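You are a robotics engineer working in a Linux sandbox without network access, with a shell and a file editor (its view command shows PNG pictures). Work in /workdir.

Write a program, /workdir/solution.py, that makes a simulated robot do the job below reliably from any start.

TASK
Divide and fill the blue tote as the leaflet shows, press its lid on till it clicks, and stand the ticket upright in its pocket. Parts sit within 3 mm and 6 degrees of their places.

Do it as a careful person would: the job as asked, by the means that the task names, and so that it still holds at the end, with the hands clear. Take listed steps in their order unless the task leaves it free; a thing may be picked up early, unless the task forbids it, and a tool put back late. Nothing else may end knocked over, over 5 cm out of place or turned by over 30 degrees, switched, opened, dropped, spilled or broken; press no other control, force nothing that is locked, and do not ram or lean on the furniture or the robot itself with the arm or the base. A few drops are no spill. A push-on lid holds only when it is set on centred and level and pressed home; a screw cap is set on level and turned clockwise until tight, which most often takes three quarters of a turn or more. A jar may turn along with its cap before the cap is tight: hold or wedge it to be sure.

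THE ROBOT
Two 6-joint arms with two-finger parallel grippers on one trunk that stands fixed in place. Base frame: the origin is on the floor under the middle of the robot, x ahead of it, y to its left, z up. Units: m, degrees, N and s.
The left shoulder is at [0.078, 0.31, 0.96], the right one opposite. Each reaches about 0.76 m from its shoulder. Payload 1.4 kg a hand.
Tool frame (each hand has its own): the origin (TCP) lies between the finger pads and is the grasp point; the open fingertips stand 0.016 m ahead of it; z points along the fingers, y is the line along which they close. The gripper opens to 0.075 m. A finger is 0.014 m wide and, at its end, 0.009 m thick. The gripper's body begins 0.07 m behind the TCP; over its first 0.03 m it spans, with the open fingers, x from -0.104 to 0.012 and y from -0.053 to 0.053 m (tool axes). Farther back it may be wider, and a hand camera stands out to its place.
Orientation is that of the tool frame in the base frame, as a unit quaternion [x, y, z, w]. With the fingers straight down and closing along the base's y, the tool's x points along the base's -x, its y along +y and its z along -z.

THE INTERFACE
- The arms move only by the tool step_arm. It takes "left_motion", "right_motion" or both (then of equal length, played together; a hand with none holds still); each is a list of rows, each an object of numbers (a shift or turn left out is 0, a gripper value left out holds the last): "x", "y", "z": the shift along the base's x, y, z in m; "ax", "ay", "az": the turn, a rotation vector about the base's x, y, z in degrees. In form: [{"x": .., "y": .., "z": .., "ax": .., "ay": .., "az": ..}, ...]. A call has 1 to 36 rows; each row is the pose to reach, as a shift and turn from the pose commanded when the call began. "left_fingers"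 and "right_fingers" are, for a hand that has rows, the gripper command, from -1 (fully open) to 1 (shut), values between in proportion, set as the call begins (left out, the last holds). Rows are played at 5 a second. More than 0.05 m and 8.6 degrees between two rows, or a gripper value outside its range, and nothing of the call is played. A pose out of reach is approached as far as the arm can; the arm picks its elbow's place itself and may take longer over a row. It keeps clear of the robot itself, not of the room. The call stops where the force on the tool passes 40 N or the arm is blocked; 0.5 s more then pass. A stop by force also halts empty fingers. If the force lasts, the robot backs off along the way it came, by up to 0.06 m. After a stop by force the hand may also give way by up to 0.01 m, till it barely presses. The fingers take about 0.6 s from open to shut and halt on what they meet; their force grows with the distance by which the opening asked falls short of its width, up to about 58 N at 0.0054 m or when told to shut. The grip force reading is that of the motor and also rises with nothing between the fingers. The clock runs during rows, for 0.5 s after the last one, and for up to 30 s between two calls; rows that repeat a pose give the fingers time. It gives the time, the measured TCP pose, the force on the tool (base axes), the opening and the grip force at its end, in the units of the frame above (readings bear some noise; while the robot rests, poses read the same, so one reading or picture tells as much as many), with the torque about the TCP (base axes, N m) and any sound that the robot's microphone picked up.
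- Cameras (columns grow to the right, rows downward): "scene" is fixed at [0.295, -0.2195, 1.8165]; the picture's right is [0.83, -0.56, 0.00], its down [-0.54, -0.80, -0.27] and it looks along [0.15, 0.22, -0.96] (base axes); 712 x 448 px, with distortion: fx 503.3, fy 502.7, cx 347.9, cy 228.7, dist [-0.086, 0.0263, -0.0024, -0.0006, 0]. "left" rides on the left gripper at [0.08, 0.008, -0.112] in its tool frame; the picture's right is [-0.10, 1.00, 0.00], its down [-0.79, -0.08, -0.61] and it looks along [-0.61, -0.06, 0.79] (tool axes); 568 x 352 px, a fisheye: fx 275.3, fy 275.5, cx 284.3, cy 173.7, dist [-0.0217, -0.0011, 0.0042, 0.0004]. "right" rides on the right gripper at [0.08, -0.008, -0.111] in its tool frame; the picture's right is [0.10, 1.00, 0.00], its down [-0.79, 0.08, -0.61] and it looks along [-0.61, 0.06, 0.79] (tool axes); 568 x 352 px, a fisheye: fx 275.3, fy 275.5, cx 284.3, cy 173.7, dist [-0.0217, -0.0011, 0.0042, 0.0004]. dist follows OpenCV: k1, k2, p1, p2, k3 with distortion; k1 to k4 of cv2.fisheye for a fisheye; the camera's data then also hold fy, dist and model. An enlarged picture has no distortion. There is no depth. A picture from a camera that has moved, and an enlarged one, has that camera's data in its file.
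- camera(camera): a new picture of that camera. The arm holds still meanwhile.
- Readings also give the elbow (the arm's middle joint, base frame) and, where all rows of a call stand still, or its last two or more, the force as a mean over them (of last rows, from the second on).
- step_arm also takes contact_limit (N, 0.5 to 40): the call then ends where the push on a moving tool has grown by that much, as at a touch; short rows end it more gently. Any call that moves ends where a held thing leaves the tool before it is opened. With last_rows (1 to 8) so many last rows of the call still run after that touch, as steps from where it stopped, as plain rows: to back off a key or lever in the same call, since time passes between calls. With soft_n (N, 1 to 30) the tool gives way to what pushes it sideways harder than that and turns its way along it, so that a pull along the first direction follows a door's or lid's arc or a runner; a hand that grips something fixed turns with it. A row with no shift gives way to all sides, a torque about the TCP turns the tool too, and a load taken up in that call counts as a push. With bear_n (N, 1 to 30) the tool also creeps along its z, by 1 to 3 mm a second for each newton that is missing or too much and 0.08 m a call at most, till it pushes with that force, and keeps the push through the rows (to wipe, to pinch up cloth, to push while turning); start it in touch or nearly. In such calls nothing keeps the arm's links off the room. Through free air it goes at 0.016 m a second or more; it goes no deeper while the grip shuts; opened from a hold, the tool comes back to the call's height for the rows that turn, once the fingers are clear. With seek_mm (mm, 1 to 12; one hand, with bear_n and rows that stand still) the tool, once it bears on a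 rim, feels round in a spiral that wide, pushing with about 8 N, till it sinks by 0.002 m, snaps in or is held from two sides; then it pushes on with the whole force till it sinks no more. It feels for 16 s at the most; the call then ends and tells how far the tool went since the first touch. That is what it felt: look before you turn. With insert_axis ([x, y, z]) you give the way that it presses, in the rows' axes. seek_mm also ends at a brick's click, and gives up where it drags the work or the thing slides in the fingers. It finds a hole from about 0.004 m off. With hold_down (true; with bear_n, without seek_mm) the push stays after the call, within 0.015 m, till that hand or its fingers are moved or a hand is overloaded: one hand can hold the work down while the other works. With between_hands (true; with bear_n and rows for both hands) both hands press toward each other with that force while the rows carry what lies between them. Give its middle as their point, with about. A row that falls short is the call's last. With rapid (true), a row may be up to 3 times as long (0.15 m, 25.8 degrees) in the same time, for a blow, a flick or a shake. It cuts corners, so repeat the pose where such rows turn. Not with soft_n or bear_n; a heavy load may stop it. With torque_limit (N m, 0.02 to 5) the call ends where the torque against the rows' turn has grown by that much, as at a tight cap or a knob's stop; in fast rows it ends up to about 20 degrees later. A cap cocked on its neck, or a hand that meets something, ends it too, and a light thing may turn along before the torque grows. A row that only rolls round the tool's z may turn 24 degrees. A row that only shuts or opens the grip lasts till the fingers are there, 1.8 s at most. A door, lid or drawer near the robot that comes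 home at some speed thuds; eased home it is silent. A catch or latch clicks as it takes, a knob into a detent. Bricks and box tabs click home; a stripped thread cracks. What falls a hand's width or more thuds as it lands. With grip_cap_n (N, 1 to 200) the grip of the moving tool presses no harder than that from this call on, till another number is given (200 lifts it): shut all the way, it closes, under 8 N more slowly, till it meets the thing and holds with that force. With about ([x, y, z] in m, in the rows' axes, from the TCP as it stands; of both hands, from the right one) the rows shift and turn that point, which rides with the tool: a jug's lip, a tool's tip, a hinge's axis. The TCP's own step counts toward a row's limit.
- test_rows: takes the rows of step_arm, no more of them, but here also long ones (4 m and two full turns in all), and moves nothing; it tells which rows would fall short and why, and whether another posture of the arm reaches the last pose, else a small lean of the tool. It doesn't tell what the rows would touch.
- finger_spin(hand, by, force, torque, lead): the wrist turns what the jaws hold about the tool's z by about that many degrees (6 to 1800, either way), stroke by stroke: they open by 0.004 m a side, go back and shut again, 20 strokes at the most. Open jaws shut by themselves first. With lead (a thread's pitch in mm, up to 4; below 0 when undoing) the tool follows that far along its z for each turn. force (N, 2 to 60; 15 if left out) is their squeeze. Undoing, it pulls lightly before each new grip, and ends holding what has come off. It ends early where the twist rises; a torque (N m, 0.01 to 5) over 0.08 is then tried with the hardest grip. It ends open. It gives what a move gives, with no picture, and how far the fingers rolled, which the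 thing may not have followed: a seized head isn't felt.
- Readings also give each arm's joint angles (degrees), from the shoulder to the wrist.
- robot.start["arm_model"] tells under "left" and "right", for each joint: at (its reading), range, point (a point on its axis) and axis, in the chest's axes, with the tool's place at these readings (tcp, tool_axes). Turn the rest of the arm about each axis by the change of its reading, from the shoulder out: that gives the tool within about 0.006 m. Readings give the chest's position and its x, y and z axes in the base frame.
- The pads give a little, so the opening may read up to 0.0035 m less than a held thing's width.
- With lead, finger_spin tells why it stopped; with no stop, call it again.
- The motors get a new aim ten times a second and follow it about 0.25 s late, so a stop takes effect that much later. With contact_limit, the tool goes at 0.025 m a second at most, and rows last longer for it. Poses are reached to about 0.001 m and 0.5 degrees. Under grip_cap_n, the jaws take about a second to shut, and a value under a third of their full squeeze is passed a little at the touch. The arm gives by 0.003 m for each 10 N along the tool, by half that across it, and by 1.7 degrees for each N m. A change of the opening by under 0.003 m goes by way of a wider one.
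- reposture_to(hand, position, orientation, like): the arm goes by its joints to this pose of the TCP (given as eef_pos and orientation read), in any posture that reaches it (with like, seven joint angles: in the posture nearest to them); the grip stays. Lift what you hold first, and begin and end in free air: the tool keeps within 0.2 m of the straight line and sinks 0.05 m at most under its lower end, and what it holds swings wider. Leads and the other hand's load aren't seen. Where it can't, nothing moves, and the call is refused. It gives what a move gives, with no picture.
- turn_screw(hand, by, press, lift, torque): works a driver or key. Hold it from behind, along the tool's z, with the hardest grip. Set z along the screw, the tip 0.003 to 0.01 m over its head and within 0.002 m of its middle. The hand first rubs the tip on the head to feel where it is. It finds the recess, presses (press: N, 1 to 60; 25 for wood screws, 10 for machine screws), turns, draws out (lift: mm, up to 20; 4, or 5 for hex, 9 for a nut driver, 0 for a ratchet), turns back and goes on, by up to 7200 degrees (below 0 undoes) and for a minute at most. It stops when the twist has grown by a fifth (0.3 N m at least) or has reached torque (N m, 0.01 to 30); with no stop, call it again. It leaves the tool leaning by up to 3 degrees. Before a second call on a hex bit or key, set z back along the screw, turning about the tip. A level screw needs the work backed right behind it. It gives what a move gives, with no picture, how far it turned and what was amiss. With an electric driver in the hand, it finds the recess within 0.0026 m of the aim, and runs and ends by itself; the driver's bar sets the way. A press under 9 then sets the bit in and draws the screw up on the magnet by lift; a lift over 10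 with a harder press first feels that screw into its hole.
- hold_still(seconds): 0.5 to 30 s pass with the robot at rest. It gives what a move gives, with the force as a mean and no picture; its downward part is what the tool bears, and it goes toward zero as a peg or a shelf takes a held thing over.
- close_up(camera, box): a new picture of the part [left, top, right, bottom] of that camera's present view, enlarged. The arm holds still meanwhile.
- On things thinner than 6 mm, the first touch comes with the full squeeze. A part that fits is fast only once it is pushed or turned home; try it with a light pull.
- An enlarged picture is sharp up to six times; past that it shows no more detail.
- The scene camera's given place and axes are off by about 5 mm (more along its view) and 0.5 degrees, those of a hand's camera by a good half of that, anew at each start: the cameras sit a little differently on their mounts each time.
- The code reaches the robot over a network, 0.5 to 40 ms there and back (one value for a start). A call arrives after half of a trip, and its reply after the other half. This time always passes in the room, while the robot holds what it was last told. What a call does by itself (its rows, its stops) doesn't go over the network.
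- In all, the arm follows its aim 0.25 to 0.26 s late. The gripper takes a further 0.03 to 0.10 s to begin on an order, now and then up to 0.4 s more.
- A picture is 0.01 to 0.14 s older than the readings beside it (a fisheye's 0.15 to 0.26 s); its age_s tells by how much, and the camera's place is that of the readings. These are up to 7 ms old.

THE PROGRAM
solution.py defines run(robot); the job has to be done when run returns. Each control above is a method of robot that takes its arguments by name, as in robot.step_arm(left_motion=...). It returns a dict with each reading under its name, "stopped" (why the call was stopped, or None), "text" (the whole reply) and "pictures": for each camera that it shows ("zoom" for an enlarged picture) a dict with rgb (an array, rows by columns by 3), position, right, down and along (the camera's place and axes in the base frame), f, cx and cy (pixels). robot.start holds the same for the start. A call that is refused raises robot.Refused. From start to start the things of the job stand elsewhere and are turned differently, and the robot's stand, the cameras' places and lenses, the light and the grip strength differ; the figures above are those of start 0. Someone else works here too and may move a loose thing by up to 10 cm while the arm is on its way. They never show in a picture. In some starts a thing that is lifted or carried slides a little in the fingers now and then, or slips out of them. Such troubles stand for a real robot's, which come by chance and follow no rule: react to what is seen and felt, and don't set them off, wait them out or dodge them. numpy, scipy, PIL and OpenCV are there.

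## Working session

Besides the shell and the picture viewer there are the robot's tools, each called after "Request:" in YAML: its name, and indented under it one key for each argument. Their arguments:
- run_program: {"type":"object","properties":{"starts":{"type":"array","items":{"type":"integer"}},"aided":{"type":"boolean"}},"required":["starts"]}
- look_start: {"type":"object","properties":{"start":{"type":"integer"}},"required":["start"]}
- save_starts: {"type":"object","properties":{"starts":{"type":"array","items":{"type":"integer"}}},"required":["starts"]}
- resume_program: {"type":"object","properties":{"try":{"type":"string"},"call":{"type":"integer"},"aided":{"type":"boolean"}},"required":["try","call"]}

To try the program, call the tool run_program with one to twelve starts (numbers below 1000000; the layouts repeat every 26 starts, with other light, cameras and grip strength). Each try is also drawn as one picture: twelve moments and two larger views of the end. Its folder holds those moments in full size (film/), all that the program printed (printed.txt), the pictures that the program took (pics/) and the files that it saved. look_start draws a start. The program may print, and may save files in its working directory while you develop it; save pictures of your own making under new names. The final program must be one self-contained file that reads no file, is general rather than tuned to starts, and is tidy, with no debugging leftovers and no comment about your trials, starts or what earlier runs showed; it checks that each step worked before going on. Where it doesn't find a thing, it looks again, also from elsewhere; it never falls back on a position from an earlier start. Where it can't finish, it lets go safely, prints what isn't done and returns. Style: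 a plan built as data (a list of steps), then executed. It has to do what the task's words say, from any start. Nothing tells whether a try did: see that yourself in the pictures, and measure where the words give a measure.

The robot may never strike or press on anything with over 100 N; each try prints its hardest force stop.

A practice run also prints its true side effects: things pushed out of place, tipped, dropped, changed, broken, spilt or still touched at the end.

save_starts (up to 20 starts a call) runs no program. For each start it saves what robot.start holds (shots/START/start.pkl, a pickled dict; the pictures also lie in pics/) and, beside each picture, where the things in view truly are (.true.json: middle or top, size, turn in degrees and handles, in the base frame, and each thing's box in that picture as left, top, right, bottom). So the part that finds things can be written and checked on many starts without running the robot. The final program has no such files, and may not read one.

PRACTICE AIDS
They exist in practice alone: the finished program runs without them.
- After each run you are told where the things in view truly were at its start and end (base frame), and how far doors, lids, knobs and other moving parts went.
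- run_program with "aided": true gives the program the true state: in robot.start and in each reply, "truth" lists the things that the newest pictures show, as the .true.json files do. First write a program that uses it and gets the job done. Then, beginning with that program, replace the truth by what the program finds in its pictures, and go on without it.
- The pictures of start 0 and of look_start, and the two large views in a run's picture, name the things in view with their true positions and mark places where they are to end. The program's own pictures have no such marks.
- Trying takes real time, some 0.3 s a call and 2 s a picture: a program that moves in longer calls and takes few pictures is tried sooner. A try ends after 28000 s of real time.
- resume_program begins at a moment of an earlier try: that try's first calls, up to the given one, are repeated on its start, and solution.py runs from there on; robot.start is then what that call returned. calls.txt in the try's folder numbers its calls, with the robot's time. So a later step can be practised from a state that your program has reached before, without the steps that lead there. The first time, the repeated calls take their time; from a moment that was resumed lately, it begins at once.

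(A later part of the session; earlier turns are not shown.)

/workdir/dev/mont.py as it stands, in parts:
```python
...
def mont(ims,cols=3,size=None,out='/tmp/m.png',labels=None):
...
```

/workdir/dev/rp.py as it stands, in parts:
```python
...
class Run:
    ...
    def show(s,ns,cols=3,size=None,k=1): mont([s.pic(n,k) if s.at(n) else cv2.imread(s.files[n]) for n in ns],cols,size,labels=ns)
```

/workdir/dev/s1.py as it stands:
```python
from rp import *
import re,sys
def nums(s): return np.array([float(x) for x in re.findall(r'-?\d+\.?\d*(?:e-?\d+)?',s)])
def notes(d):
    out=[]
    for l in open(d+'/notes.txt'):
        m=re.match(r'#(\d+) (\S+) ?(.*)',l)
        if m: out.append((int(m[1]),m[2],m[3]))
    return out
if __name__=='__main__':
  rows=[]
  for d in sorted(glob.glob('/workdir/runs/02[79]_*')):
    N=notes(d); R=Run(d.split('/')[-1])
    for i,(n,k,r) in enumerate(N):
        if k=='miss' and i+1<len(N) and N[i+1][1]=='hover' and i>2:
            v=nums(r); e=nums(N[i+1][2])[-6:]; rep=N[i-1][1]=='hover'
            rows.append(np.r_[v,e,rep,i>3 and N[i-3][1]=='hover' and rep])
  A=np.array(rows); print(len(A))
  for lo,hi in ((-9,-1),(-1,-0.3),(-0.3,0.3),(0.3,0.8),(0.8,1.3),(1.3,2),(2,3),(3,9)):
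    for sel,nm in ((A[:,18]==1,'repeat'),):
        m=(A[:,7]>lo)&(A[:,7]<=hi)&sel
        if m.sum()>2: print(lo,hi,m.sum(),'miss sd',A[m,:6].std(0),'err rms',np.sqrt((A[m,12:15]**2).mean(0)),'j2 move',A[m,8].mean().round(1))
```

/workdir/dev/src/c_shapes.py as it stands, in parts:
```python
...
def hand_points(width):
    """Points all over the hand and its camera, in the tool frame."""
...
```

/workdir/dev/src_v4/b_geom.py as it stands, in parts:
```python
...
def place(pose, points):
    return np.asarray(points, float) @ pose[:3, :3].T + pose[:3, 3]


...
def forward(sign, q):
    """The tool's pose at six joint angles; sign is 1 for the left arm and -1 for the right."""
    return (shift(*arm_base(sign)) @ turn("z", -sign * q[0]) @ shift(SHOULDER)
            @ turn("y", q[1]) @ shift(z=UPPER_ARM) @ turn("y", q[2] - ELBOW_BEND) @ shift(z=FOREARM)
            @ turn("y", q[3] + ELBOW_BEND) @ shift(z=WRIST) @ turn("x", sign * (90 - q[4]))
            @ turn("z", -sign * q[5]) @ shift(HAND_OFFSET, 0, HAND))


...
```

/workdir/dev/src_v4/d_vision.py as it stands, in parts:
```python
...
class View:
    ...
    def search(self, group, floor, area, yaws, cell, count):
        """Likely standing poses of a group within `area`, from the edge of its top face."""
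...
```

Request:
run_program:
  starts: [1,2,4,5,6,8,11,13]
  aided: true

```text
start 1: the program ran to its end; ended at 312 s after 137 calls; force stops 0; side effects: none; picture: runs/031_start1/film.png
truly, at the start (base frame, m): blue tote middle [0.347, 0.189, 0.765], turned -6.0 degrees; long divider middle [0.355, 0.385, 0.765], turned -123.0 degrees; short divider middle [0.418, 0.344, 0.765], turned -123.0 degrees; long divider middle [0.387, 0.364, 0.765], turned -123.0 degrees; short divider middle [0.45, 0.323, 0.765], turned -123.0 degrees; blacked spacer tube middle [0.406, -0.161, 0.77], turned -32.0 degrees; blacked spacer tube middle [0.525, -0.192, 0.77], turned -96.0 degrees; blacked spacer tube middle [0.581, -0.136, 0.77], turned -21.0 degrees; grooved chrome ferrule middle [0.496, -0.128, 0.77], turned 3.0 degrees; grooved chrome ferrule middle [0.552, 0.047, 0.77], turned -94.0 degrees; grooved chrome ferrule middle [0.591, -0.056, 0.77], turned -174.0 degrees; anodised grip sleeve middle [0.512, -0.033, 0.77], turned -156.0 degrees; anodised grip sleeve middle [0.434, -0.234, 0.77], turned -174.0 degrees; anodised grip sleeve middle [0.509, 0.126, 0.77], turned 89.0 degrees; batch ticket middle [0.323, 0.406, 0.768], turned -123.0 degrees; tote lid middle [0.355, -0.038, 0.767], turned 96.0 degrees
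truly, at the end (base frame, m): blue tote middle [0.342, 0.206, 0.765], turned 148.0 degrees; long divider middle [0.352, 0.214, 0.786], turned 144.0 degrees; short divider middle [0.412, 0.349, 0.777], turned -123.0 degrees; long divider middle [0.398, 0.283, 0.776], turned -122.0 degrees; short divider middle [0.449, 0.324, 0.765], turned -123.0 degrees; blacked spacer tube middle [0.406, -0.161, 0.77], turned -32.0 degrees; blacked spacer tube middle [0.525, -0.192, 0.77], turned -96.0 degrees; blacked spacer tube middle [0.612, 0.007, 0.752], turned -8.0 degrees; grooved chrome ferrule middle [0.496, -0.128, 0.77], turned 3.0 degrees; grooved chrome ferrule middle [0.521, 0.267, 0.755], turned -67.0 degrees; grooved chrome ferrule middle [0.591, -0.056, 0.77], turned -174.0 degrees; anodised grip sleeve middle [0.512, -0.033, 0.77], turned -156.0 degrees; anodised grip sleeve middle [0.434, -0.234, 0.77], turned -174.0 degrees; anodised grip sleeve middle [0.509, 0.125, 0.77], turned 92.0 degrees; batch ticket middle [0.32, 0.407, 0.768], turned -123.0 degrees; tote lid middle [0.355, -0.038, 0.767], turned 96.0 degrees
#64 CASE long divider mid [59, 61, 64]
#84 CASE long divider tote [79, 81, 84]
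#102 CASE short divider lift [97, 99, 102]
#119 CASE black tube mid [114, 116, 119]
#137 CASE chrome ferrule mid [132, 134, 137]
calls 137 time 311.6

start 2: the program ran to its end; ended at 388 s after 173 calls; force stops 0; side effects: none; picture: runs/031_start2/film.png
truly, at the start (base frame, m): blue tote middle [0.372, 0.063, 0.765], turned -3.0 degrees; long divider middle [0.355, 0.266, 0.765], turned -95.0 degrees; short divider middle [0.431, 0.258, 0.765], turned -95.0 degrees; long divider middle [0.393, 0.262, 0.765], turned -95.0 degrees; short divider middle [0.469, 0.255, 0.765], turned -95.0 degrees; blacked spacer tube middle [0.399, -0.188, 0.77], turned 169.0 degrees; blacked spacer tube middle [0.388, -0.099, 0.77], turned 46.0 degrees; blacked spacer tube middle [0.333, -0.132, 0.77], turned 115.0 degrees; grooved chrome ferrule middle [0.405, -0.358, 0.77], turned 140.0 degrees; grooved chrome ferrule middle [0.342, -0.367, 0.77], turned 125.0 degrees; grooved chrome ferrule middle [0.299, -0.285, 0.77], turned 142.0 degrees; anodised grip sleeve middle [0.457, -0.172, 0.77], turned 98.0 degrees; anodised grip sleeve middle [0.32, -0.211, 0.77], turned 78.0 degrees; anodised grip sleeve middle [0.61, -0.228, 0.77], turned 177.0 degrees; batch ticket middle [0.318, 0.269, 0.768], turned -95.0 degrees; tote lid middle [0.543, 0.039, 0.767], turned -178.0 degrees
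truly, at the end (base frame, m): blue tote middle [0.371, 0.062, 0.765], turned -51.0 degrees; long divider middle [0.357, 0.05, 0.766], turned 129.0 degrees; short divider middle [0.409, 0.176, 0.743], turned -32.0 degrees; long divider middle [0.385, 0.073, 0.766], turned 129.0 degrees; short divider middle [0.389, 0.047, 0.79], turned 41.0 degrees; blacked spacer tube middle [0.399, -0.188, 0.77], turned 169.0 degrees; blacked spacer tube middle [0.351, -0.061, 0.755], turned -46.0 degrees; blacked spacer tube middle [0.333, -0.132, 0.77], turned 115.0 degrees; grooved chrome ferrule middle [0.428, -0.113, 0.755], turned 173.0 degrees; grooved chrome ferrule middle [0.342, -0.367, 0.77], turned 125.0 degrees; grooved chrome ferrule middle [0.299, -0.285, 0.77], turned 142.0 degrees; anodised grip sleeve middle [0.457, -0.172, 0.77], turned 98.0 degrees; anodised grip sleeve middle [0.32, -0.211, 0.77], turned 78.0 degrees; anodised grip sleeve middle [0.61, -0.228, 0.77], turned 177.0 degrees; batch ticket middle [0.287, 0.27, 0.752], turned -95.0 degrees; tote lid middle [0.543, 0.039, 0.767], turned -178.0 degrees
#103 CASE short divider mid [98, 100, 103]
#121 CASE short divider tote [116, 118, 121]
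#140 CASE black tube mid [135, 137, 140]
  #150 None ['heard: thud']
#157 CASE chrome ferrule mid [152, 154, 157]
#173 CASE ticket lift [168, 170, 173]
calls 173 time 388.0

start 4: the program ran to its end; ended at 531 s after 251 calls; force stops 0; side effects: none; picture: runs/031_start4/film.png
truly, at the start (base frame, m): blue tote middle [0.43, 0.152, 0.765], turned 127.0 degrees; long divider middle [0.402, 0.4, 0.765], turned -100.0 degrees; short divider middle [0.477, 0.387, 0.765], turned -100.0 degrees; long divider middle [0.439, 0.394, 0.765], turned -100.0 degrees; short divider middle [0.514, 0.38, 0.765], turned -100.0 degrees; blacked spacer tube middle [0.321, -0.066, 0.77], turned 20.0 degrees; blacked spacer tube middle [0.573, -0.001, 0.77], turned -165.0 degrees; blacked spacer tube middle [0.39, -0.079, 0.77], turned 104.0 degrees; grooved chrome ferrule middle [0.467, -0.273, 0.77], turned 58.0 degrees; grooved chrome ferrule middle [0.595, -0.066, 0.77], turned -162.0 degrees; grooved chrome ferrule middle [0.582, 0.243, 0.77], turned -90.0 degrees; anodised grip sleeve middle [0.593, -0.182, 0.77], turned -148.0 degrees; anodised grip sleeve middle [0.456, -0.054, 0.77], turned 86.0 degrees; anodised grip sleeve middle [0.525, -0.171, 0.77], turned 8.0 degrees; batch ticket middle [0.364, 0.407, 0.768], turned -100.0 degrees; tote lid middle [0.61, 0.116, 0.767], turned -79.0 degrees
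truly, at the end (base frame, m): blue tote middle [0.428, 0.147, 0.765], turned 141.0 degrees; long divider middle [0.44, 0.162, 0.766], turned 141.0 degrees; short divider middle [0.442, 0.13, 0.766], turned -129.0 degrees; long divider middle [0.417, 0.133, 0.766], turned 141.0 degrees; short divider middle [0.408, 0.157, 0.766], turned -129.0 degrees; blacked spacer tube middle [0.393, 0.182, 0.777], turned -145.0 degrees; blacked spacer tube middle [0.573, -0.001, 0.77], turned -165.0 degrees; blacked spacer tube middle [0.39, -0.079, 0.77], turned 104.0 degrees; grooved chrome ferrule middle [0.373, 0.143, 0.8], turned 155.0 degrees; grooved chrome ferrule middle [0.595, -0.066, 0.77], turned -162.0 degrees; grooved chrome ferrule middle [0.54, 0.227, 0.755], turned -39.0 degrees; anodised grip sleeve middle [0.593, -0.182, 0.77], turned -148.0 degrees; anodised grip sleeve middle [0.403, 0.115, 0.777], turned 109.0 degrees; anodised grip sleeve middle [0.451, 0.096, 0.802], turned 22.0 degrees; batch ticket middle [0.363, 0.408, 0.768], turned -100.0 degrees; tote lid middle [0.477, 0.147, 0.81], turned -52.0 degrees
#179 CASE red sleeve tote [174, 176, 179]
the left arm stopped: stopped in row 9 (left hand): the held thing left the tool; the commanded pose is now the measured one
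#196 CASE chrome ferrule tote [191, 193, 196]
#213 CASE black tube tote [208, 210, 213]
#231 CASE chrome ferrule tote [226, 228, 231]
#251 CASE lid tote [246, 248, 251]
calls 251 time 530.8

start 5: the program ran to its end; ended at 301 s after 133 calls; force stops 0; side effects: none; picture: runs/031_start5/film.png
truly, at the start (base frame, m): blue tote middle [0.427, 0.14, 0.765], turned -90.0 degrees; long divider middle [0.42, 0.392, 0.765], turned -103.0 degrees; short divider middle [0.494, 0.375, 0.765], turned -103.0 degrees; long divider middle [0.457, 0.383, 0.765], turned -103.0 degrees; short divider middle [0.531, 0.366, 0.765], turned -103.0 degrees; blacked spacer tube middle [0.465, -0.029, 0.77], turned -138.0 degrees; blacked spacer tube middle [0.322, 0.177, 0.77], turned -14.0 degrees; blacked spacer tube middle [0.596, -0.111, 0.77], turned 9.0 degrees; grooved chrome ferrule middle [0.397, -0.028, 0.77], turned -66.0 degrees; grooved chrome ferrule middle [0.568, -0.005, 0.77], turned 139.0 degrees; grooved chrome ferrule middle [0.478, -0.108, 0.77], turned 40.0 degrees; anodised grip sleeve middle [0.517, -0.199, 0.77], turned -158.0 degrees; anodised grip sleeve middle [0.342, 0.264, 0.77], turned -28.0 degrees; anodised grip sleeve middle [0.41, -0.129, 0.77], turned 166.0 degrees; batch ticket middle [0.383, 0.4, 0.768], turned -103.0 degrees; tote lid middle [0.593, 0.116, 0.767], turned -102.0 degrees
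truly, at the end (base frame, m): blue tote middle [0.436, 0.144, 0.765], turned 143.0 degrees; long divider middle [0.42, 0.392, 0.765], turned -103.0 degrees; short divider middle [0.494, 0.375, 0.765], turned -103.0 degrees; long divider middle [0.457, 0.382, 0.765], turned -103.0 degrees; short divider middle [0.531, 0.366, 0.765], turned -103.0 degrees; blacked spacer tube middle [0.404, -0.099, 0.752], turned -96.0 degrees; blacked spacer tube middle [0.322, 0.177, 0.77], turned -14.0 degrees; blacked spacer tube middle [0.596, -0.111, 0.77], turned 9.0 degrees; grooved chrome ferrule middle [0.378, 0.086, 0.758], turned -127.0 degrees; grooved chrome ferrule middle [0.568, -0.005, 0.77], turned 139.0 degrees; grooved chrome ferrule middle [0.478, -0.108, 0.77], turned 40.0 degrees; anodised grip sleeve middle [0.466, -0.068, 0.757], turned 68.0 degrees; anodised grip sleeve middle [0.342, 0.264, 0.77], turned -28.0 degrees; anodised grip sleeve middle [0.41, -0.129, 0.77], turned 166.0 degrees; batch ticket middle [0.383, 0.401, 0.768], turned -103.0 degrees; tote lid middle [0.53, 0.134, 0.789], turned -85.0 degrees
#65 CASE long divider lift [60, 62, 65]
#82 CASE black tube mid [77, 79, 82]
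#98 CASE chrome ferrule mid [93, 95, 98]
#115 CASE red sleeve mid [110, 112, 115]
#133 CASE lid mid [128, 130, 133]
calls 133 time 301.0

start 6: the program ran to its end; ended at 294 s after 132 calls; force stops 0; side effects: none; picture: runs/031_start6/film.png
truly, at the start (base frame, m): blue tote middle [0.388, 0.071, 0.765], turned 92.0 degrees; long divider middle [0.378, 0.329, 0.765], turned -85.0 degrees; short divider middle [0.453, 0.335, 0.765], turned -85.0 degrees; long divider middle [0.416, 0.332, 0.765], turned -85.0 degrees; short divider middle [0.491, 0.339, 0.765], turned -85.0 degrees; blacked spacer tube middle [0.373, 0.231, 0.77], turned -172.0 degrees; blacked spacer tube middle [0.499, -0.127, 0.77], turned 80.0 degrees; blacked spacer tube middle [0.485, -0.208, 0.77], turned 168.0 degrees; grooved chrome ferrule middle [0.417, -0.107, 0.77], turned 13.0 degrees; grooved chrome ferrule middle [0.37, -0.294, 0.77], turned -103.0 degrees; grooved chrome ferrule middle [0.61, 0.253, 0.77], turned -61.0 degrees; anodised grip sleeve middle [0.395, -0.237, 0.77], turned 15.0 degrees; anodised grip sleeve middle [0.624, -0.056, 0.77], turned -34.0 degrees; anodised grip sleeve middle [0.357, -0.101, 0.77], turned 100.0 degrees; batch ticket middle [0.34, 0.326, 0.768], turned -85.0 degrees; tote lid middle [0.594, 0.09, 0.767], turned -90.0 degrees
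truly, at the end (base frame, m): blue tote middle [0.384, 0.08, 0.765], turned 128.0 degrees; long divider middle [0.381, 0.078, 0.765], turned 146.0 degrees; short divider middle [0.47, 0.334, 0.759], turned -84.0 degrees; long divider middle [0.403, 0.199, 0.744], turned -157.0 degrees; short divider middle [0.492, 0.339, 0.765], turned -85.0 degrees; blacked spacer tube middle [0.373, 0.231, 0.77], turned -172.0 degrees; blacked spacer tube middle [0.499, -0.127, 0.77], turned 80.0 degrees; blacked spacer tube middle [0.478, -0.209, 0.77], turned 169.0 degrees; grooved chrome ferrule middle [0.391, -0.071, 0.772], turned 17.0 degrees; grooved chrome ferrule middle [0.37, -0.294, 0.77], turned -103.0 degrees; grooved chrome ferrule middle [0.61, 0.253, 0.77], turned -61.0 degrees; anodised grip sleeve middle [0.395, -0.237, 0.77], turned 15.0 degrees; anodised grip sleeve middle [0.624, -0.056, 0.77], turned -34.0 degrees; anodised grip sleeve middle [0.355, -0.102, 0.77], turned 101.0 degrees; batch ticket middle [0.34, 0.325, 0.768], turned -85.0 degrees; tote lid middle [0.594, 0.09, 0.767], turned -90.0 degrees
#63 CASE long divider mid [58, 60, 63]
#81 CASE long divider tote [76, 78, 81]
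#98 CASE short divider lift [93, 95, 98]
the right arm stopped: stopped in row 9 (right hand): the held thing left the tool; the commanded pose is now the measured one
#113 CASE black tube mid [108, 110, 113]
  #125 None ['heard: thud']
#132 CASE chrome ferrule mid [127, 129, 132]
calls 132 time 294.0

start 8: the program ran to its end; ended at 378 s after 173 calls; force stops 0; side effects: none; picture: runs/031_start8/film.png
truly, at the start (base frame, m): blue tote middle [0.331, 0.177, 0.765], turned -68.0 degrees; long divider middle [0.289, 0.339, 0.765], turned -77.0 degrees; short divider middle [0.363, 0.357, 0.765], turned -77.0 degrees; long divider middle [0.326, 0.348, 0.765], turned -77.0 degrees; short divider middle [0.4, 0.365, 0.765], turned -77.0 degrees; blacked spacer tube middle [0.556, -0.15, 0.77], turned -77.0 degrees; blacked spacer tube middle [0.518, -0.096, 0.77], turned 80.0 degrees; blacked spacer tube middle [0.344, -0.055, 0.77], turned 18.0 degrees; grooved chrome ferrule middle [0.332, -0.349, 0.77], turned -134.0 degrees; grooved chrome ferrule middle [0.38, -0.171, 0.77], turned 90.0 degrees; grooved chrome ferrule middle [0.475, -0.144, 0.77], turned -3.0 degrees; anodised grip sleeve middle [0.258, -0.069, 0.77], turned 67.0 degrees; anodised grip sleeve middle [0.531, 0.02, 0.77], turned 102.0 degrees; anodised grip sleeve middle [0.357, -0.226, 0.77], turned 82.0 degrees; batch ticket middle [0.252, 0.33, 0.768], turned -77.0 degrees; tote lid middle [0.505, 0.152, 0.767], turned -98.0 degrees
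truly, at the end (base frame, m): blue tote middle [0.332, 0.182, 0.765], turned -38.0 degrees; long divider middle [0.321, 0.167, 0.766], turned -38.0 degrees; short divider middle [0.357, 0.169, 0.785], turned 53.0 degrees; long divider middle [0.344, 0.196, 0.766], turned -38.0 degrees; short divider middle [0.382, 0.284, 0.741], turned 2.0 degrees; blacked spacer tube middle [0.376, 0.043, 0.756], turned -35.0 degrees; blacked spacer tube middle [0.518, -0.096, 0.77], turned 80.0 degrees; blacked spacer tube middle [0.344, -0.055, 0.77], turned 18.0 degrees; grooved chrome ferrule middle [0.332, -0.349, 0.77], turned -134.0 degrees; grooved chrome ferrule middle [0.38, -0.171, 0.77], turned 90.0 degrees; grooved chrome ferrule middle [0.406, 0.096, 0.773], turned 23.0 degrees; anodised grip sleeve middle [0.258, -0.069, 0.77], turned 67.0 degrees; anodised grip sleeve middle [0.531, 0.02, 0.77], turned 102.0 degrees; anodised grip sleeve middle [0.357, -0.226, 0.77], turned 82.0 degrees; batch ticket middle [0.251, 0.324, 0.768], turned -77.0 degrees; tote lid middle [0.505, 0.152, 0.767], turned -98.0 degrees
#109 CASE short divider mid [104, 106, 109]
#129 CASE short divider tote [124, 126, 129]
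#146 CASE black tube mid [141, 143, 146]
  #155 None ['heard: thud']
#162 CASE chrome ferrule mid [157, 159, 162]
#173 CASE ticket lift [173]
calls 173 time 378.3

start 11: the program ran to its end; ended at 531 s after 247 calls; force stops 0; side effects: none; picture: runs/031_start11/film.png
truly, at the start (base frame, m): blue tote middle [0.321, 0.146, 0.765], turned -82.0 degrees; long divider middle [0.34, 0.373, 0.765], turned -81.0 degrees; short divider middle [0.415, 0.384, 0.765], turned -81.0 degrees; long divider middle [0.377, 0.379, 0.765], turned -81.0 degrees; short divider middle [0.452, 0.39, 0.765], turned -81.0 degrees; blacked spacer tube middle [0.281, -0.128, 0.77], turned 11.0 degrees; blacked spacer tube middle [0.479, -0.152, 0.77], turned 85.0 degrees; blacked spacer tube middle [0.234, -0.032, 0.77], turned -174.0 degrees; grooved chrome ferrule middle [0.25, -0.22, 0.77], turned 22.0 degrees; grooved chrome ferrule middle [0.309, -0.04, 0.77], turned -98.0 degrees; grooved chrome ferrule middle [0.548, -0.162, 0.77], turned -128.0 degrees; anodised grip sleeve middle [0.405, -0.016, 0.77], turned -98.0 degrees; anodised grip sleeve middle [0.477, -0.085, 0.77], turned -4.0 degrees; anodised grip sleeve middle [0.546, -0.106, 0.77], turned 175.0 degrees; batch ticket middle [0.302, 0.367, 0.768], turned -81.0 degrees; tote lid middle [0.5, 0.196, 0.767], turned -85.0 degrees
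truly, at the end (base frame, m): blue tote middle [0.321, 0.145, 0.765], turned -46.0 degrees; long divider middle [0.307, 0.133, 0.766], turned 134.0 degrees; short divider middle [0.34, 0.134, 0.766], turned 44.0 degrees; long divider middle [0.334, 0.159, 0.766], turned 134.0 degrees; short divider middle [0.31, 0.165, 0.766], turned 44.0 degrees; blacked spacer tube middle [0.281, -0.128, 0.77], turned 11.0 degrees; blacked spacer tube middle [0.327, 0.089, 0.777], turned 130.0 degrees; blacked spacer tube middle [0.234, -0.032, 0.77], turned -174.0 degrees; grooved chrome ferrule middle [0.365, 0.116, 0.8], turned 55.0 degrees; grooved chrome ferrule middle [0.322, 0.142, 0.777], turned -86.0 degrees; grooved chrome ferrule middle [0.548, -0.162, 0.77], turned -128.0 degrees; anodised grip sleeve middle [0.318, 0.203, 0.777], turned -67.0 degrees; anodised grip sleeve middle [0.346, 0.174, 0.777], turned 28.0 degrees; anodised grip sleeve middle [0.546, -0.106, 0.77], turned 175.0 degrees; batch ticket middle [0.299, 0.367, 0.768], turned -82.0 degrees; tote lid middle [0.273, 0.225, 0.797], turned -63.0 degrees
#174 CASE red sleeve tote [169, 171, 174]
#191 CASE chrome ferrule tote [186, 188, 191]
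#208 CASE black tube tote [203, 205, 208]
#230 CASE chrome ferrule tote [225, 227, 230]
#247 CASE lid tote [242, 244, 247]
calls 247 time 530.8

start 13: the program ran to its end; ended at 294 s after 159 calls; force stops 0; side effects: none; picture: runs/031_start13/film.png
truly, at the start (base frame, m): blue tote middle [0.301, -0.013, 0.765], turned -6.0 degrees; long divider middle [0.384, 0.306, 0.765], turned -81.0 degrees; short divider middle [0.459, 0.318, 0.765], turned -81.0 degrees; long divider middle [0.421, 0.312, 0.765], turned -81.0 degrees; short divider middle [0.496, 0.324, 0.765], turned -81.0 degrees; blacked spacer tube middle [0.224, 0.111, 0.77], turned -120.0 degrees; blacked spacer tube middle [0.309, -0.242, 0.77], turned 35.0 degrees; blacked spacer tube middle [0.403, -0.145, 0.77], turned -39.0 degrees; grooved chrome ferrule middle [0.52, -0.267, 0.77], turned -168.0 degrees; grooved chrome ferrule middle [0.408, -0.283, 0.77], turned -117.0 degrees; grooved chrome ferrule middle [0.555, -0.148, 0.77], turned -88.0 degrees; anodised grip sleeve middle [0.465, -0.187, 0.77], turned 145.0 degrees; anodised grip sleeve middle [0.255, -0.142, 0.77], turned 24.0 degrees; anodised grip sleeve middle [0.52, 0.028, 0.77], turned -114.0 degrees; batch ticket middle [0.346, 0.3, 0.768], turned -81.0 degrees; tote lid middle [0.491, 0.158, 0.767], turned 7.0 degrees
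truly, at the end (base frame, m): blue tote middle [0.292, -0.002, 0.765], turned -46.0 degrees; long divider middle [0.384, 0.306, 0.765], turned -81.0 degrees; short divider middle [0.459, 0.318, 0.765], turned -81.0 degrees; long divider middle [0.421, 0.312, 0.765], turned -81.0 degrees; short divider middle [0.496, 0.324, 0.765], turned -81.0 degrees; blacked spacer tube middle [0.224, 0.111, 0.77], turned -120.0 degrees; blacked spacer tube middle [0.309, -0.242, 0.77], turned 35.0 degrees; blacked spacer tube middle [0.403, -0.145, 0.77], turned -39.0 degrees; grooved chrome ferrule middle [0.52, -0.267, 0.77], turned -168.0 degrees; grooved chrome ferrule middle [0.408, -0.283, 0.77], turned -117.0 degrees; grooved chrome ferrule middle [0.555, -0.148, 0.77], turned -88.0 degrees; anodised grip sleeve middle [0.465, -0.187, 0.77], turned 145.0 degrees; anodised grip sleeve middle [0.255, -0.142, 0.77], turned 24.0 degrees; anodised grip sleeve middle [0.52, 0.028, 0.77], turned -114.0 degrees; batch ticket middle [0.346, 0.3, 0.768], turned -81.0 degrees; tote lid middle [0.491, 0.158, 0.767], turned 7.0 degrees
Trouble while trying to turn the tote towards the left hand: the hand doesn't come to rest over the tote
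Trouble while trying to turn the tote towards the left hand: the hand doesn't come to rest over the tote
Trouble while trying to turn the tote towards the left hand: the hand doesn't come to rest over the tote
Trouble while trying to turn the tote towards the left hand: the hand doesn't come to rest over the tote
Trouble while trying to turn the tote towards the left hand: the hand doesn't come to rest over the tote
Trouble while trying to turn the tote towards the left hand: the hand doesn't come to rest over the tote
Trouble while trying to turn the tote towards the left hand: the hand doesn't come to rest over the tote
Traceback (most recent call last):
  File "solution.py", line 1520, in run
    try: main(PROXY)
         ~~~~^^^^^^^
  File "solution.py", line 1544, in main
    do(*PLAN[:3]); P=PLACES
    ~~^^^^^^^^^^^
  File "solution.py", line 1528, in do
    for st in steps: assert attempt(robot,w,*st)
                            ~~~~~~~^^^^^^^^^^^^^
AssertionError
calls 159 time 294.1
```

```bash
cd /workdir/dev; sed -n '/YAW/,$p' ../runs/031_start13/notes.txt | head -40 | cut -c1-130; python3 -c "
from rp import *
R=Run('031_start13')
for n in range(44,56):
    if n in R.calls: print(n,R.calls[n]['left_joint angles'],R.calls[n]['left_ft_force'],[l[:140] for l in R.calls[n]['text'].split('\n') if 'short' in l or 'reach' in l])
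"
```

```text
#33 YAW -6.276242394536334 -67.97627225220164
#34 miss [-0.2 -0.2  0.7 -0.6 -0.5 -0.2] [ 0.   2.5  4.5 -7.   0.   0. ]
#35 hover tote [ 2.7  0.1  2.9  0.4  0.  -0.1]
#36 miss [-0.3 -0.  -0.5  0.4 -0.6 -0.4] [ 0.   3.2  3.5 -6.8  0.   0. ]
#37 hover tote [-0.9  1.4 -1.9  0.5 -0.4  0.1]
#38 down [ 0.   0.2  0.3  0.  -0.1 -0.1]
#39 width 2.2
#49 hover tote [  5.9 -24.3 -25.6   0.9  -0.2 -22.4]
#51 hover tote [  6.1 -25.2 -24.    0.7  -0.2 -21.8]
#53 hover tote [  5.  -24.8 -26.2   1.   -0.5 -22.2]
#55 hover tote [  5.5 -27.4 -25.1   0.7  -0.4 -21.8]
#57 hover tote [  6.2 -25.9 -25.6   1.   -0.3 -22.3]
#59 hover tote [  6.4 -25.  -25.7   0.8  -0.4 -22. ]
#61 hover tote [  5.4 -26.2 -25.4   0.8  -0.2 -21.9]
#63 hover tote [  6.6 -26.4 -25.7   0.7  -0.2 -22. ]
#63 trouble the hand doesn't come to rest over the tote
#63 YAW -45.673836323482384 -67.97627225220164
#65 hover tote [  6.  -26.3 -25.5   0.8  -0.2 -22.2]
#67 hover tote [  4.3 -25.9 -25.3   0.9  -0.4 -22.1]
#69 hover tote [  4.5 -24.6 -26.6   0.9  -0.5 -22.1]
#71 hover tote [  4.2 -25.5 -24.3   0.8  -0.5 -22.2]
#73 hover tote [  6.4 -25.2 -24.6   1.1  -0.2 -22.1]
#75 hover tote [  5.8 -26.7 -27.1   0.8  -0.3 -22. ]
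#77 hover tote [  4.5 -25.7 -25.1   1.   -0.6 -22.1]
#79 hover tote [  4.5 -26.  -25.5   0.9  -0.3 -22. ]
#79 trouble the hand doesn't come to rest over the tote
#79 YAW -45.646384022299785 -67.97627225220164
#81 hover tote [  5.1 -25.6 -25.7   0.8  -0.5 -22.1]
#83 hover tote [  5.  -24.8 -26.    1.   -0.7 -22.1]
#85 hover tote [  6.9 -26.  -24.9   0.7  -0.4 -22.2]
#87 hover tote [  5.  -25.2 -24.6   0.8  -0.4 -22. ]
#89 hover tote [  5.3 -25.4 -26.8   1.   -0.5 -22. ]
#91 hover tote [  4.5 -24.8 -25.6   1.   -0.3 -22.1]
#93 hover tote [  4.6 -25.8 -25.9   0.8  -0.4 -22. ]
#95 hover tote [  5.3 -25.7 -25.4   0.8  -0.4 -22.2]
#95 trouble the hand doesn't come to rest over the tote
#95 YAW -45.649867945176915 -67.97627225220164
#97 hover tote [  6.3 -25.6 -25.7   0.9  -0.3 -22.1]
#99 hover tote [  4.7 -25.9 -25.1   0.8  -0.4 -22.2]
#101 hover tote [  5.4 -25.5 -26.    0.7  -0.3 -22. ]
44 [62.4, 24.2, 0.0, 116.6, 37.6, 89.3, -71.9] [1.6, -2.3, -2.2] []
45 [62.2, 15.9, 0.0, 108.5, 52.8, 89.3, -72.2] [0.8, -0.2, -1.2] []
47 [44.7, 28.7, 0.0, 84.2, 63.8, 87.1, 22.7] [-2.3, 3.3, -1.0] []
48 [44.8, 30.7, 0.0, 89.0, 57.0, 87.1, 22.8] [-1.7, 2.2, 0.3] []
50 [45.0, 30.7, 0.0, 89.1, 56.8, 87.3, 22.5] [0.1, 0.2, 1.0] []
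52 [44.9, 30.4, 0.0, 89.1, 56.8, 87.1, 22.7] [0.2, 0.9, 1.1] []
54 [45.3, 30.6, 0.0, 89.0, 56.9, 87.2, 22.9] [-0.2, 0.6, 1.6] []
```

```bash
cd /workdir/dev; cat > cases.py <<'E'
from s1 import *
def cases():
    out=[]
    for d in sorted(glob.glob('/workdir/runs/031_*')):
        R=None
        for n,k,r in notes(d):
            if k=='CASE':
                R=R or Run(d.split('/')[-1]); ns=[int(x) for x in nums(r)]; out.append((R,r.split('[')[0].strip(),ns))
    return out
if __name__=='__main__':
    C=cases(); ims=[]; L=[]
    for i,(R,name,ns) in enumerate(C):
        im=cv2.imread(R.files[ns[-1] if len(ns)<3 else ns[1]]); h,w=im.shape[:2]; ims.append(cv2.resize(im[:int(h*.8)],None,fx=300/w,fy=300/w,interpolation=cv2.INTER_AREA)[:230]); L.append('%d %s'%(i,name))
    mont(ims,7,labels=L)
E
python3 cases.py
```

```text
Traceback (most recent call last):
  File "/workdir/dev/cases.py", line 13, in <module>
    im=cv2.imread(R.files[ns[-1] if len(ns)<3 else ns[1]]); h,w=im.shape[:2]; ims.append(cv2.resize(im[:int(h*.8)],None,fx=300/w,fy=300/w,interpolation=cv2.INTER_AREA)[:230]); L.append('%d %s'%(i,name))
                  ~~~~~~~^^^^^^^^^^^^^^^^^^^^^^^^^^^^^^^^
KeyError: 116
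```

```bash
cd /workdir/dev; python3 -c "
from rp import *
R=Run('031_start13')
for n in range(38,51):
    if n in R.calls: c=R.calls[n]; print(n,c['time'],c['left_joint angles'],c['left_eef_pos'],c['left_width'],c['stopped'],[l[:200] for l in c['text'].split('\n') if not any(l.startswith(k) for k in ('time','left_','right_','chest'))])
for f in R.fits:
    if 36<f['n']<52 and f['last']: print(f['n'],show(f['guess']),show(f['pose']),f['score'])
"; sed -n '39,49p' ../runs/031_start13/calls.txt | cut -c1-200
```

```text
38 99.6 [65.3, 36.9, 0.0, 99.9, 42.1, 89.1, -29.7] [0.2272, -0.0158, 0.7921] 0.0241 None ["left joints allow a turn about the tool's z of: [0.0, -150.0]"]
39 100.9 [65.3, 36.9, 0.0, 100.0, 42.0, 89.1, -29.7] [0.2272, -0.0162, 0.792] 0.0022 None ["left joints allow a turn about the tool's z of: [0.0, -150.0]"]
40 102.9 [65.2, 35.1, 0.0, 98.7, 46.0, 89.1, -29.8] [0.2254, -0.0116, 0.8096] 0.0022 None ["left joints allow a turn about the tool's z of: [20.0, -150.0]"]
41 103.6 [64.9, 33.4, 0.0, 102.3, 43.2, 88.9, -29.8] [0.2238, -0.0052, 0.8053] 0.0022 None ["left joints allow a turn about the tool's z of: [20.0, -150.0]"]
42 105.9 [62.5, 24.6, 0.0, 116.6, 37.8, 89.0, -71.8] [0.2418, 0.0333, 0.8052] 0.0022 None ["left hand out of reach, approached as far as the arm can: row 9 (row 9: the arm would meet the robot's body; short by 0.006 m and 5.0 degrees)", "left joints allow a turn about the tool's z of: [0.0, -200.0]"]
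43 106.6 [62.5, 24.6, 0.0, 116.6, 37.8, 89.0, -71.7] [0.2418, 0.0333, 0.8052] 0.0022 None ["left hand out of reach, approached as far as the arm can: row 1 (row 1: the arm would meet the robot's body; short by 0.006 m and 0.0 degrees)", "left joints allow a turn about the tool's z of: [0.0, -200.0]"]
44 107.7 [62.4, 24.2, 0.0, 116.6, 37.6, 89.3, -71.9] [0.2447, 0.0332, 0.8082] 0.0161 None ["left joints allow a turn about the tool's z of: [0.0, -200.0]"]
45 109.8 [62.2, 15.9, 0.0, 108.5, 52.8, 89.3, -72.2] [0.2466, 0.0291, 0.8835] 0.0161 None ["left joints allow a turn about the tool's z of: [40.0, -200.0]"]
47 114.5 [44.7, 28.7, 0.0, 84.2, 63.8, 87.1, 22.7] [0.3041, 0.023, 0.9106] 0.0002 None ["left joints allow a turn about the tool's z of: [150.0, -90.0]"]
48 117.0 [44.8, 30.7, 0.0, 89.0, 57.0, 87.1, 22.8] [0.305, 0.0211, 0.8767] 0.0002 None ["left joints allow a turn about the tool's z of: [150.0, -90.0]"]
50 120.0 [45.0, 30.7, 0.0, 89.1, 56.8, 87.3, 22.5] [0.305, 0.0194, 0.8752] 0.0002 None ["left joints allow a turn about the tool's z of: [150.0, -90.0]"]
37 [290.59  -9.89 745.23   1.68   0.79  -6.38] [289.96 -10.07 745.19   1.66   0.76  -6.35] 0.9972288596590189
46 [286.16  -0.69 757.42   0.66   1.71 -45.55] [286.1   -0.24 745.89  -1.17  -0.19 -45.42] 0.9668212625537627
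49 [286.1   -0.24 745.89  -1.17  -0.19 -45.42] [285.22   0.06 743.87  -1.07  -0.09 -45.73] 0.8350014732100942
51 [285.22   0.06 743.87  -1.07  -0.09 -45.73] [286.01   0.03 744.91  -1.04  -0.25 -45.59] 0.8497531102617846
39 100.9 s step_arm
40 102.9 s step_arm
41 103.6 s step_arm
42 105.9 s step_arm
43 106.6 s step_arm
44 107.7 s step_arm
45 109.8 s step_arm
46 109.8 s close_up
47 114.5 s step_arm
48 117.0 s step_arm
49 117.0 s close_up
```

```bash
cd /workdir/dev; cat > b1.py <<'E'
from rp import *
import re
ok=[];bad=[]
for d in sorted(glob.glob('/workdir/runs/0[23]*')):
    try: calls=pickle.load(open(d+'/log.pkl','rb'))[1]
    except Exception as e: continue
    for n,c in calls:
        for side,sg in (('left',1),('right',-1)):
            if side+'_joint angles' not in c: continue
            q=np.delete(c[side+'_joint angles'],2); P=forward(sg,q); pts=place(P,np.vstack([hand_points(30)[::7],[[-44.6,0,-166],[-44.6,0,-240]]])); r=np.hypot(*pts[:,:2].T); i=r.argmin()
            m=re.search(side+r' hand out of reach[^\n]*',c['text'])
            (bad if m else ok).append((r[i],d[-11:],n,side,np.round(q),np.round(pts[i]),m and m[0][52:150]))
for b in bad[:25]: print(*b)
print(len(bad)); ok.sort(key=lambda o:o[0]); seen=set()
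for o in ok:
    if (o[1],o[3]) not in seen and len(seen)<10: seen.add((o[1],o[3])); print(*o)
E
python3 b1.py; python3 -c "
from rp import *
R=Run('031_start1'); print(R.dir, len(R.files))"
```

```text
505.52107398206596 027_start29 144 right [ 4. 63. 20. 86. 99. 45.] [ 462. -206. 1002.] m can: row 17 (row 17: joint 4 at its end (1 is at the shoulder); short by 0.006 m and 4.0 degrees
494.29303104623676 027_start29 225 right [ 2. 63. 21. 86. 94. 22.] [ 446. -213. 1016.] m can: row 14 (row 14: joint 4 at its end (1 is at the shoulder); short by 0.005 m and 4.0 degrees
556.8876977411833 027_start29 230 right [ -2.  53.  44.  87.  86. -41.] [ 401. -386. 1032.] m can: row 7 (row 7: joint 4 at its end (1 is at the shoulder); short by 0.009 m and 3.0 degrees)
168.46705634765166 031_start13 42 left [ 62.  25. 117.  38.  89. -72.] [168.  15. 869.]  can: row 9 (row 9: the arm would meet the robot's body; short by 0.006 m and 5.0 degrees)
168.43984428733972 031_start13 43 left [ 62.  25. 117.  38.  89. -72.] [168.  15. 869.]  can: row 1 (row 1: the arm would meet the robot's body; short by 0.006 m and 0.0 degrees)
5
120.37130751777808 031_start13 29 left [ 58.  22.  98.  54. 103.  68.] [120. -12. 979.] None
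126.29739803057717 029_start55 448 right [ 64.  25.  95.  39. 101.  30.] [125.  21. 954.] None
129.68531468795345 030_start29 351 right [ 64.  28.  91.  45. 106.  45.] [116.  59. 957.] None
133.0309198889625 031_start13 22 right [ 57.  20. 100.  54. 103.  68.] [133.   0. 969.] None
144.67391658170686 027_start29 29 left [ 52.  19. 103.  53. 103.  68.] [144.  10. 975.] None
145.27052539352883 /025_start3 29 left [ 52.  18. 102.  54. 103.  68.] [145.  11. 979.] None
146.36788471880678 /026_start3 29 left [ 52.  19. 102.  54. 103.  68.] [146.   9. 978.] None
146.5778392221905 030_start29 29 left [ 52.  18. 103.  53. 103.  68.] [146.  10. 977.] None
147.133146251212 /023_start3 29 left [ 51.  19. 102.  54. 103.  68.] [147.  11. 977.] None
154.9801304225103 031_start11 243 left [ 42.   3. 122.  50. 103.  72.] [138.  71. 976.] None
/workdir/runs/031_start13 75
```

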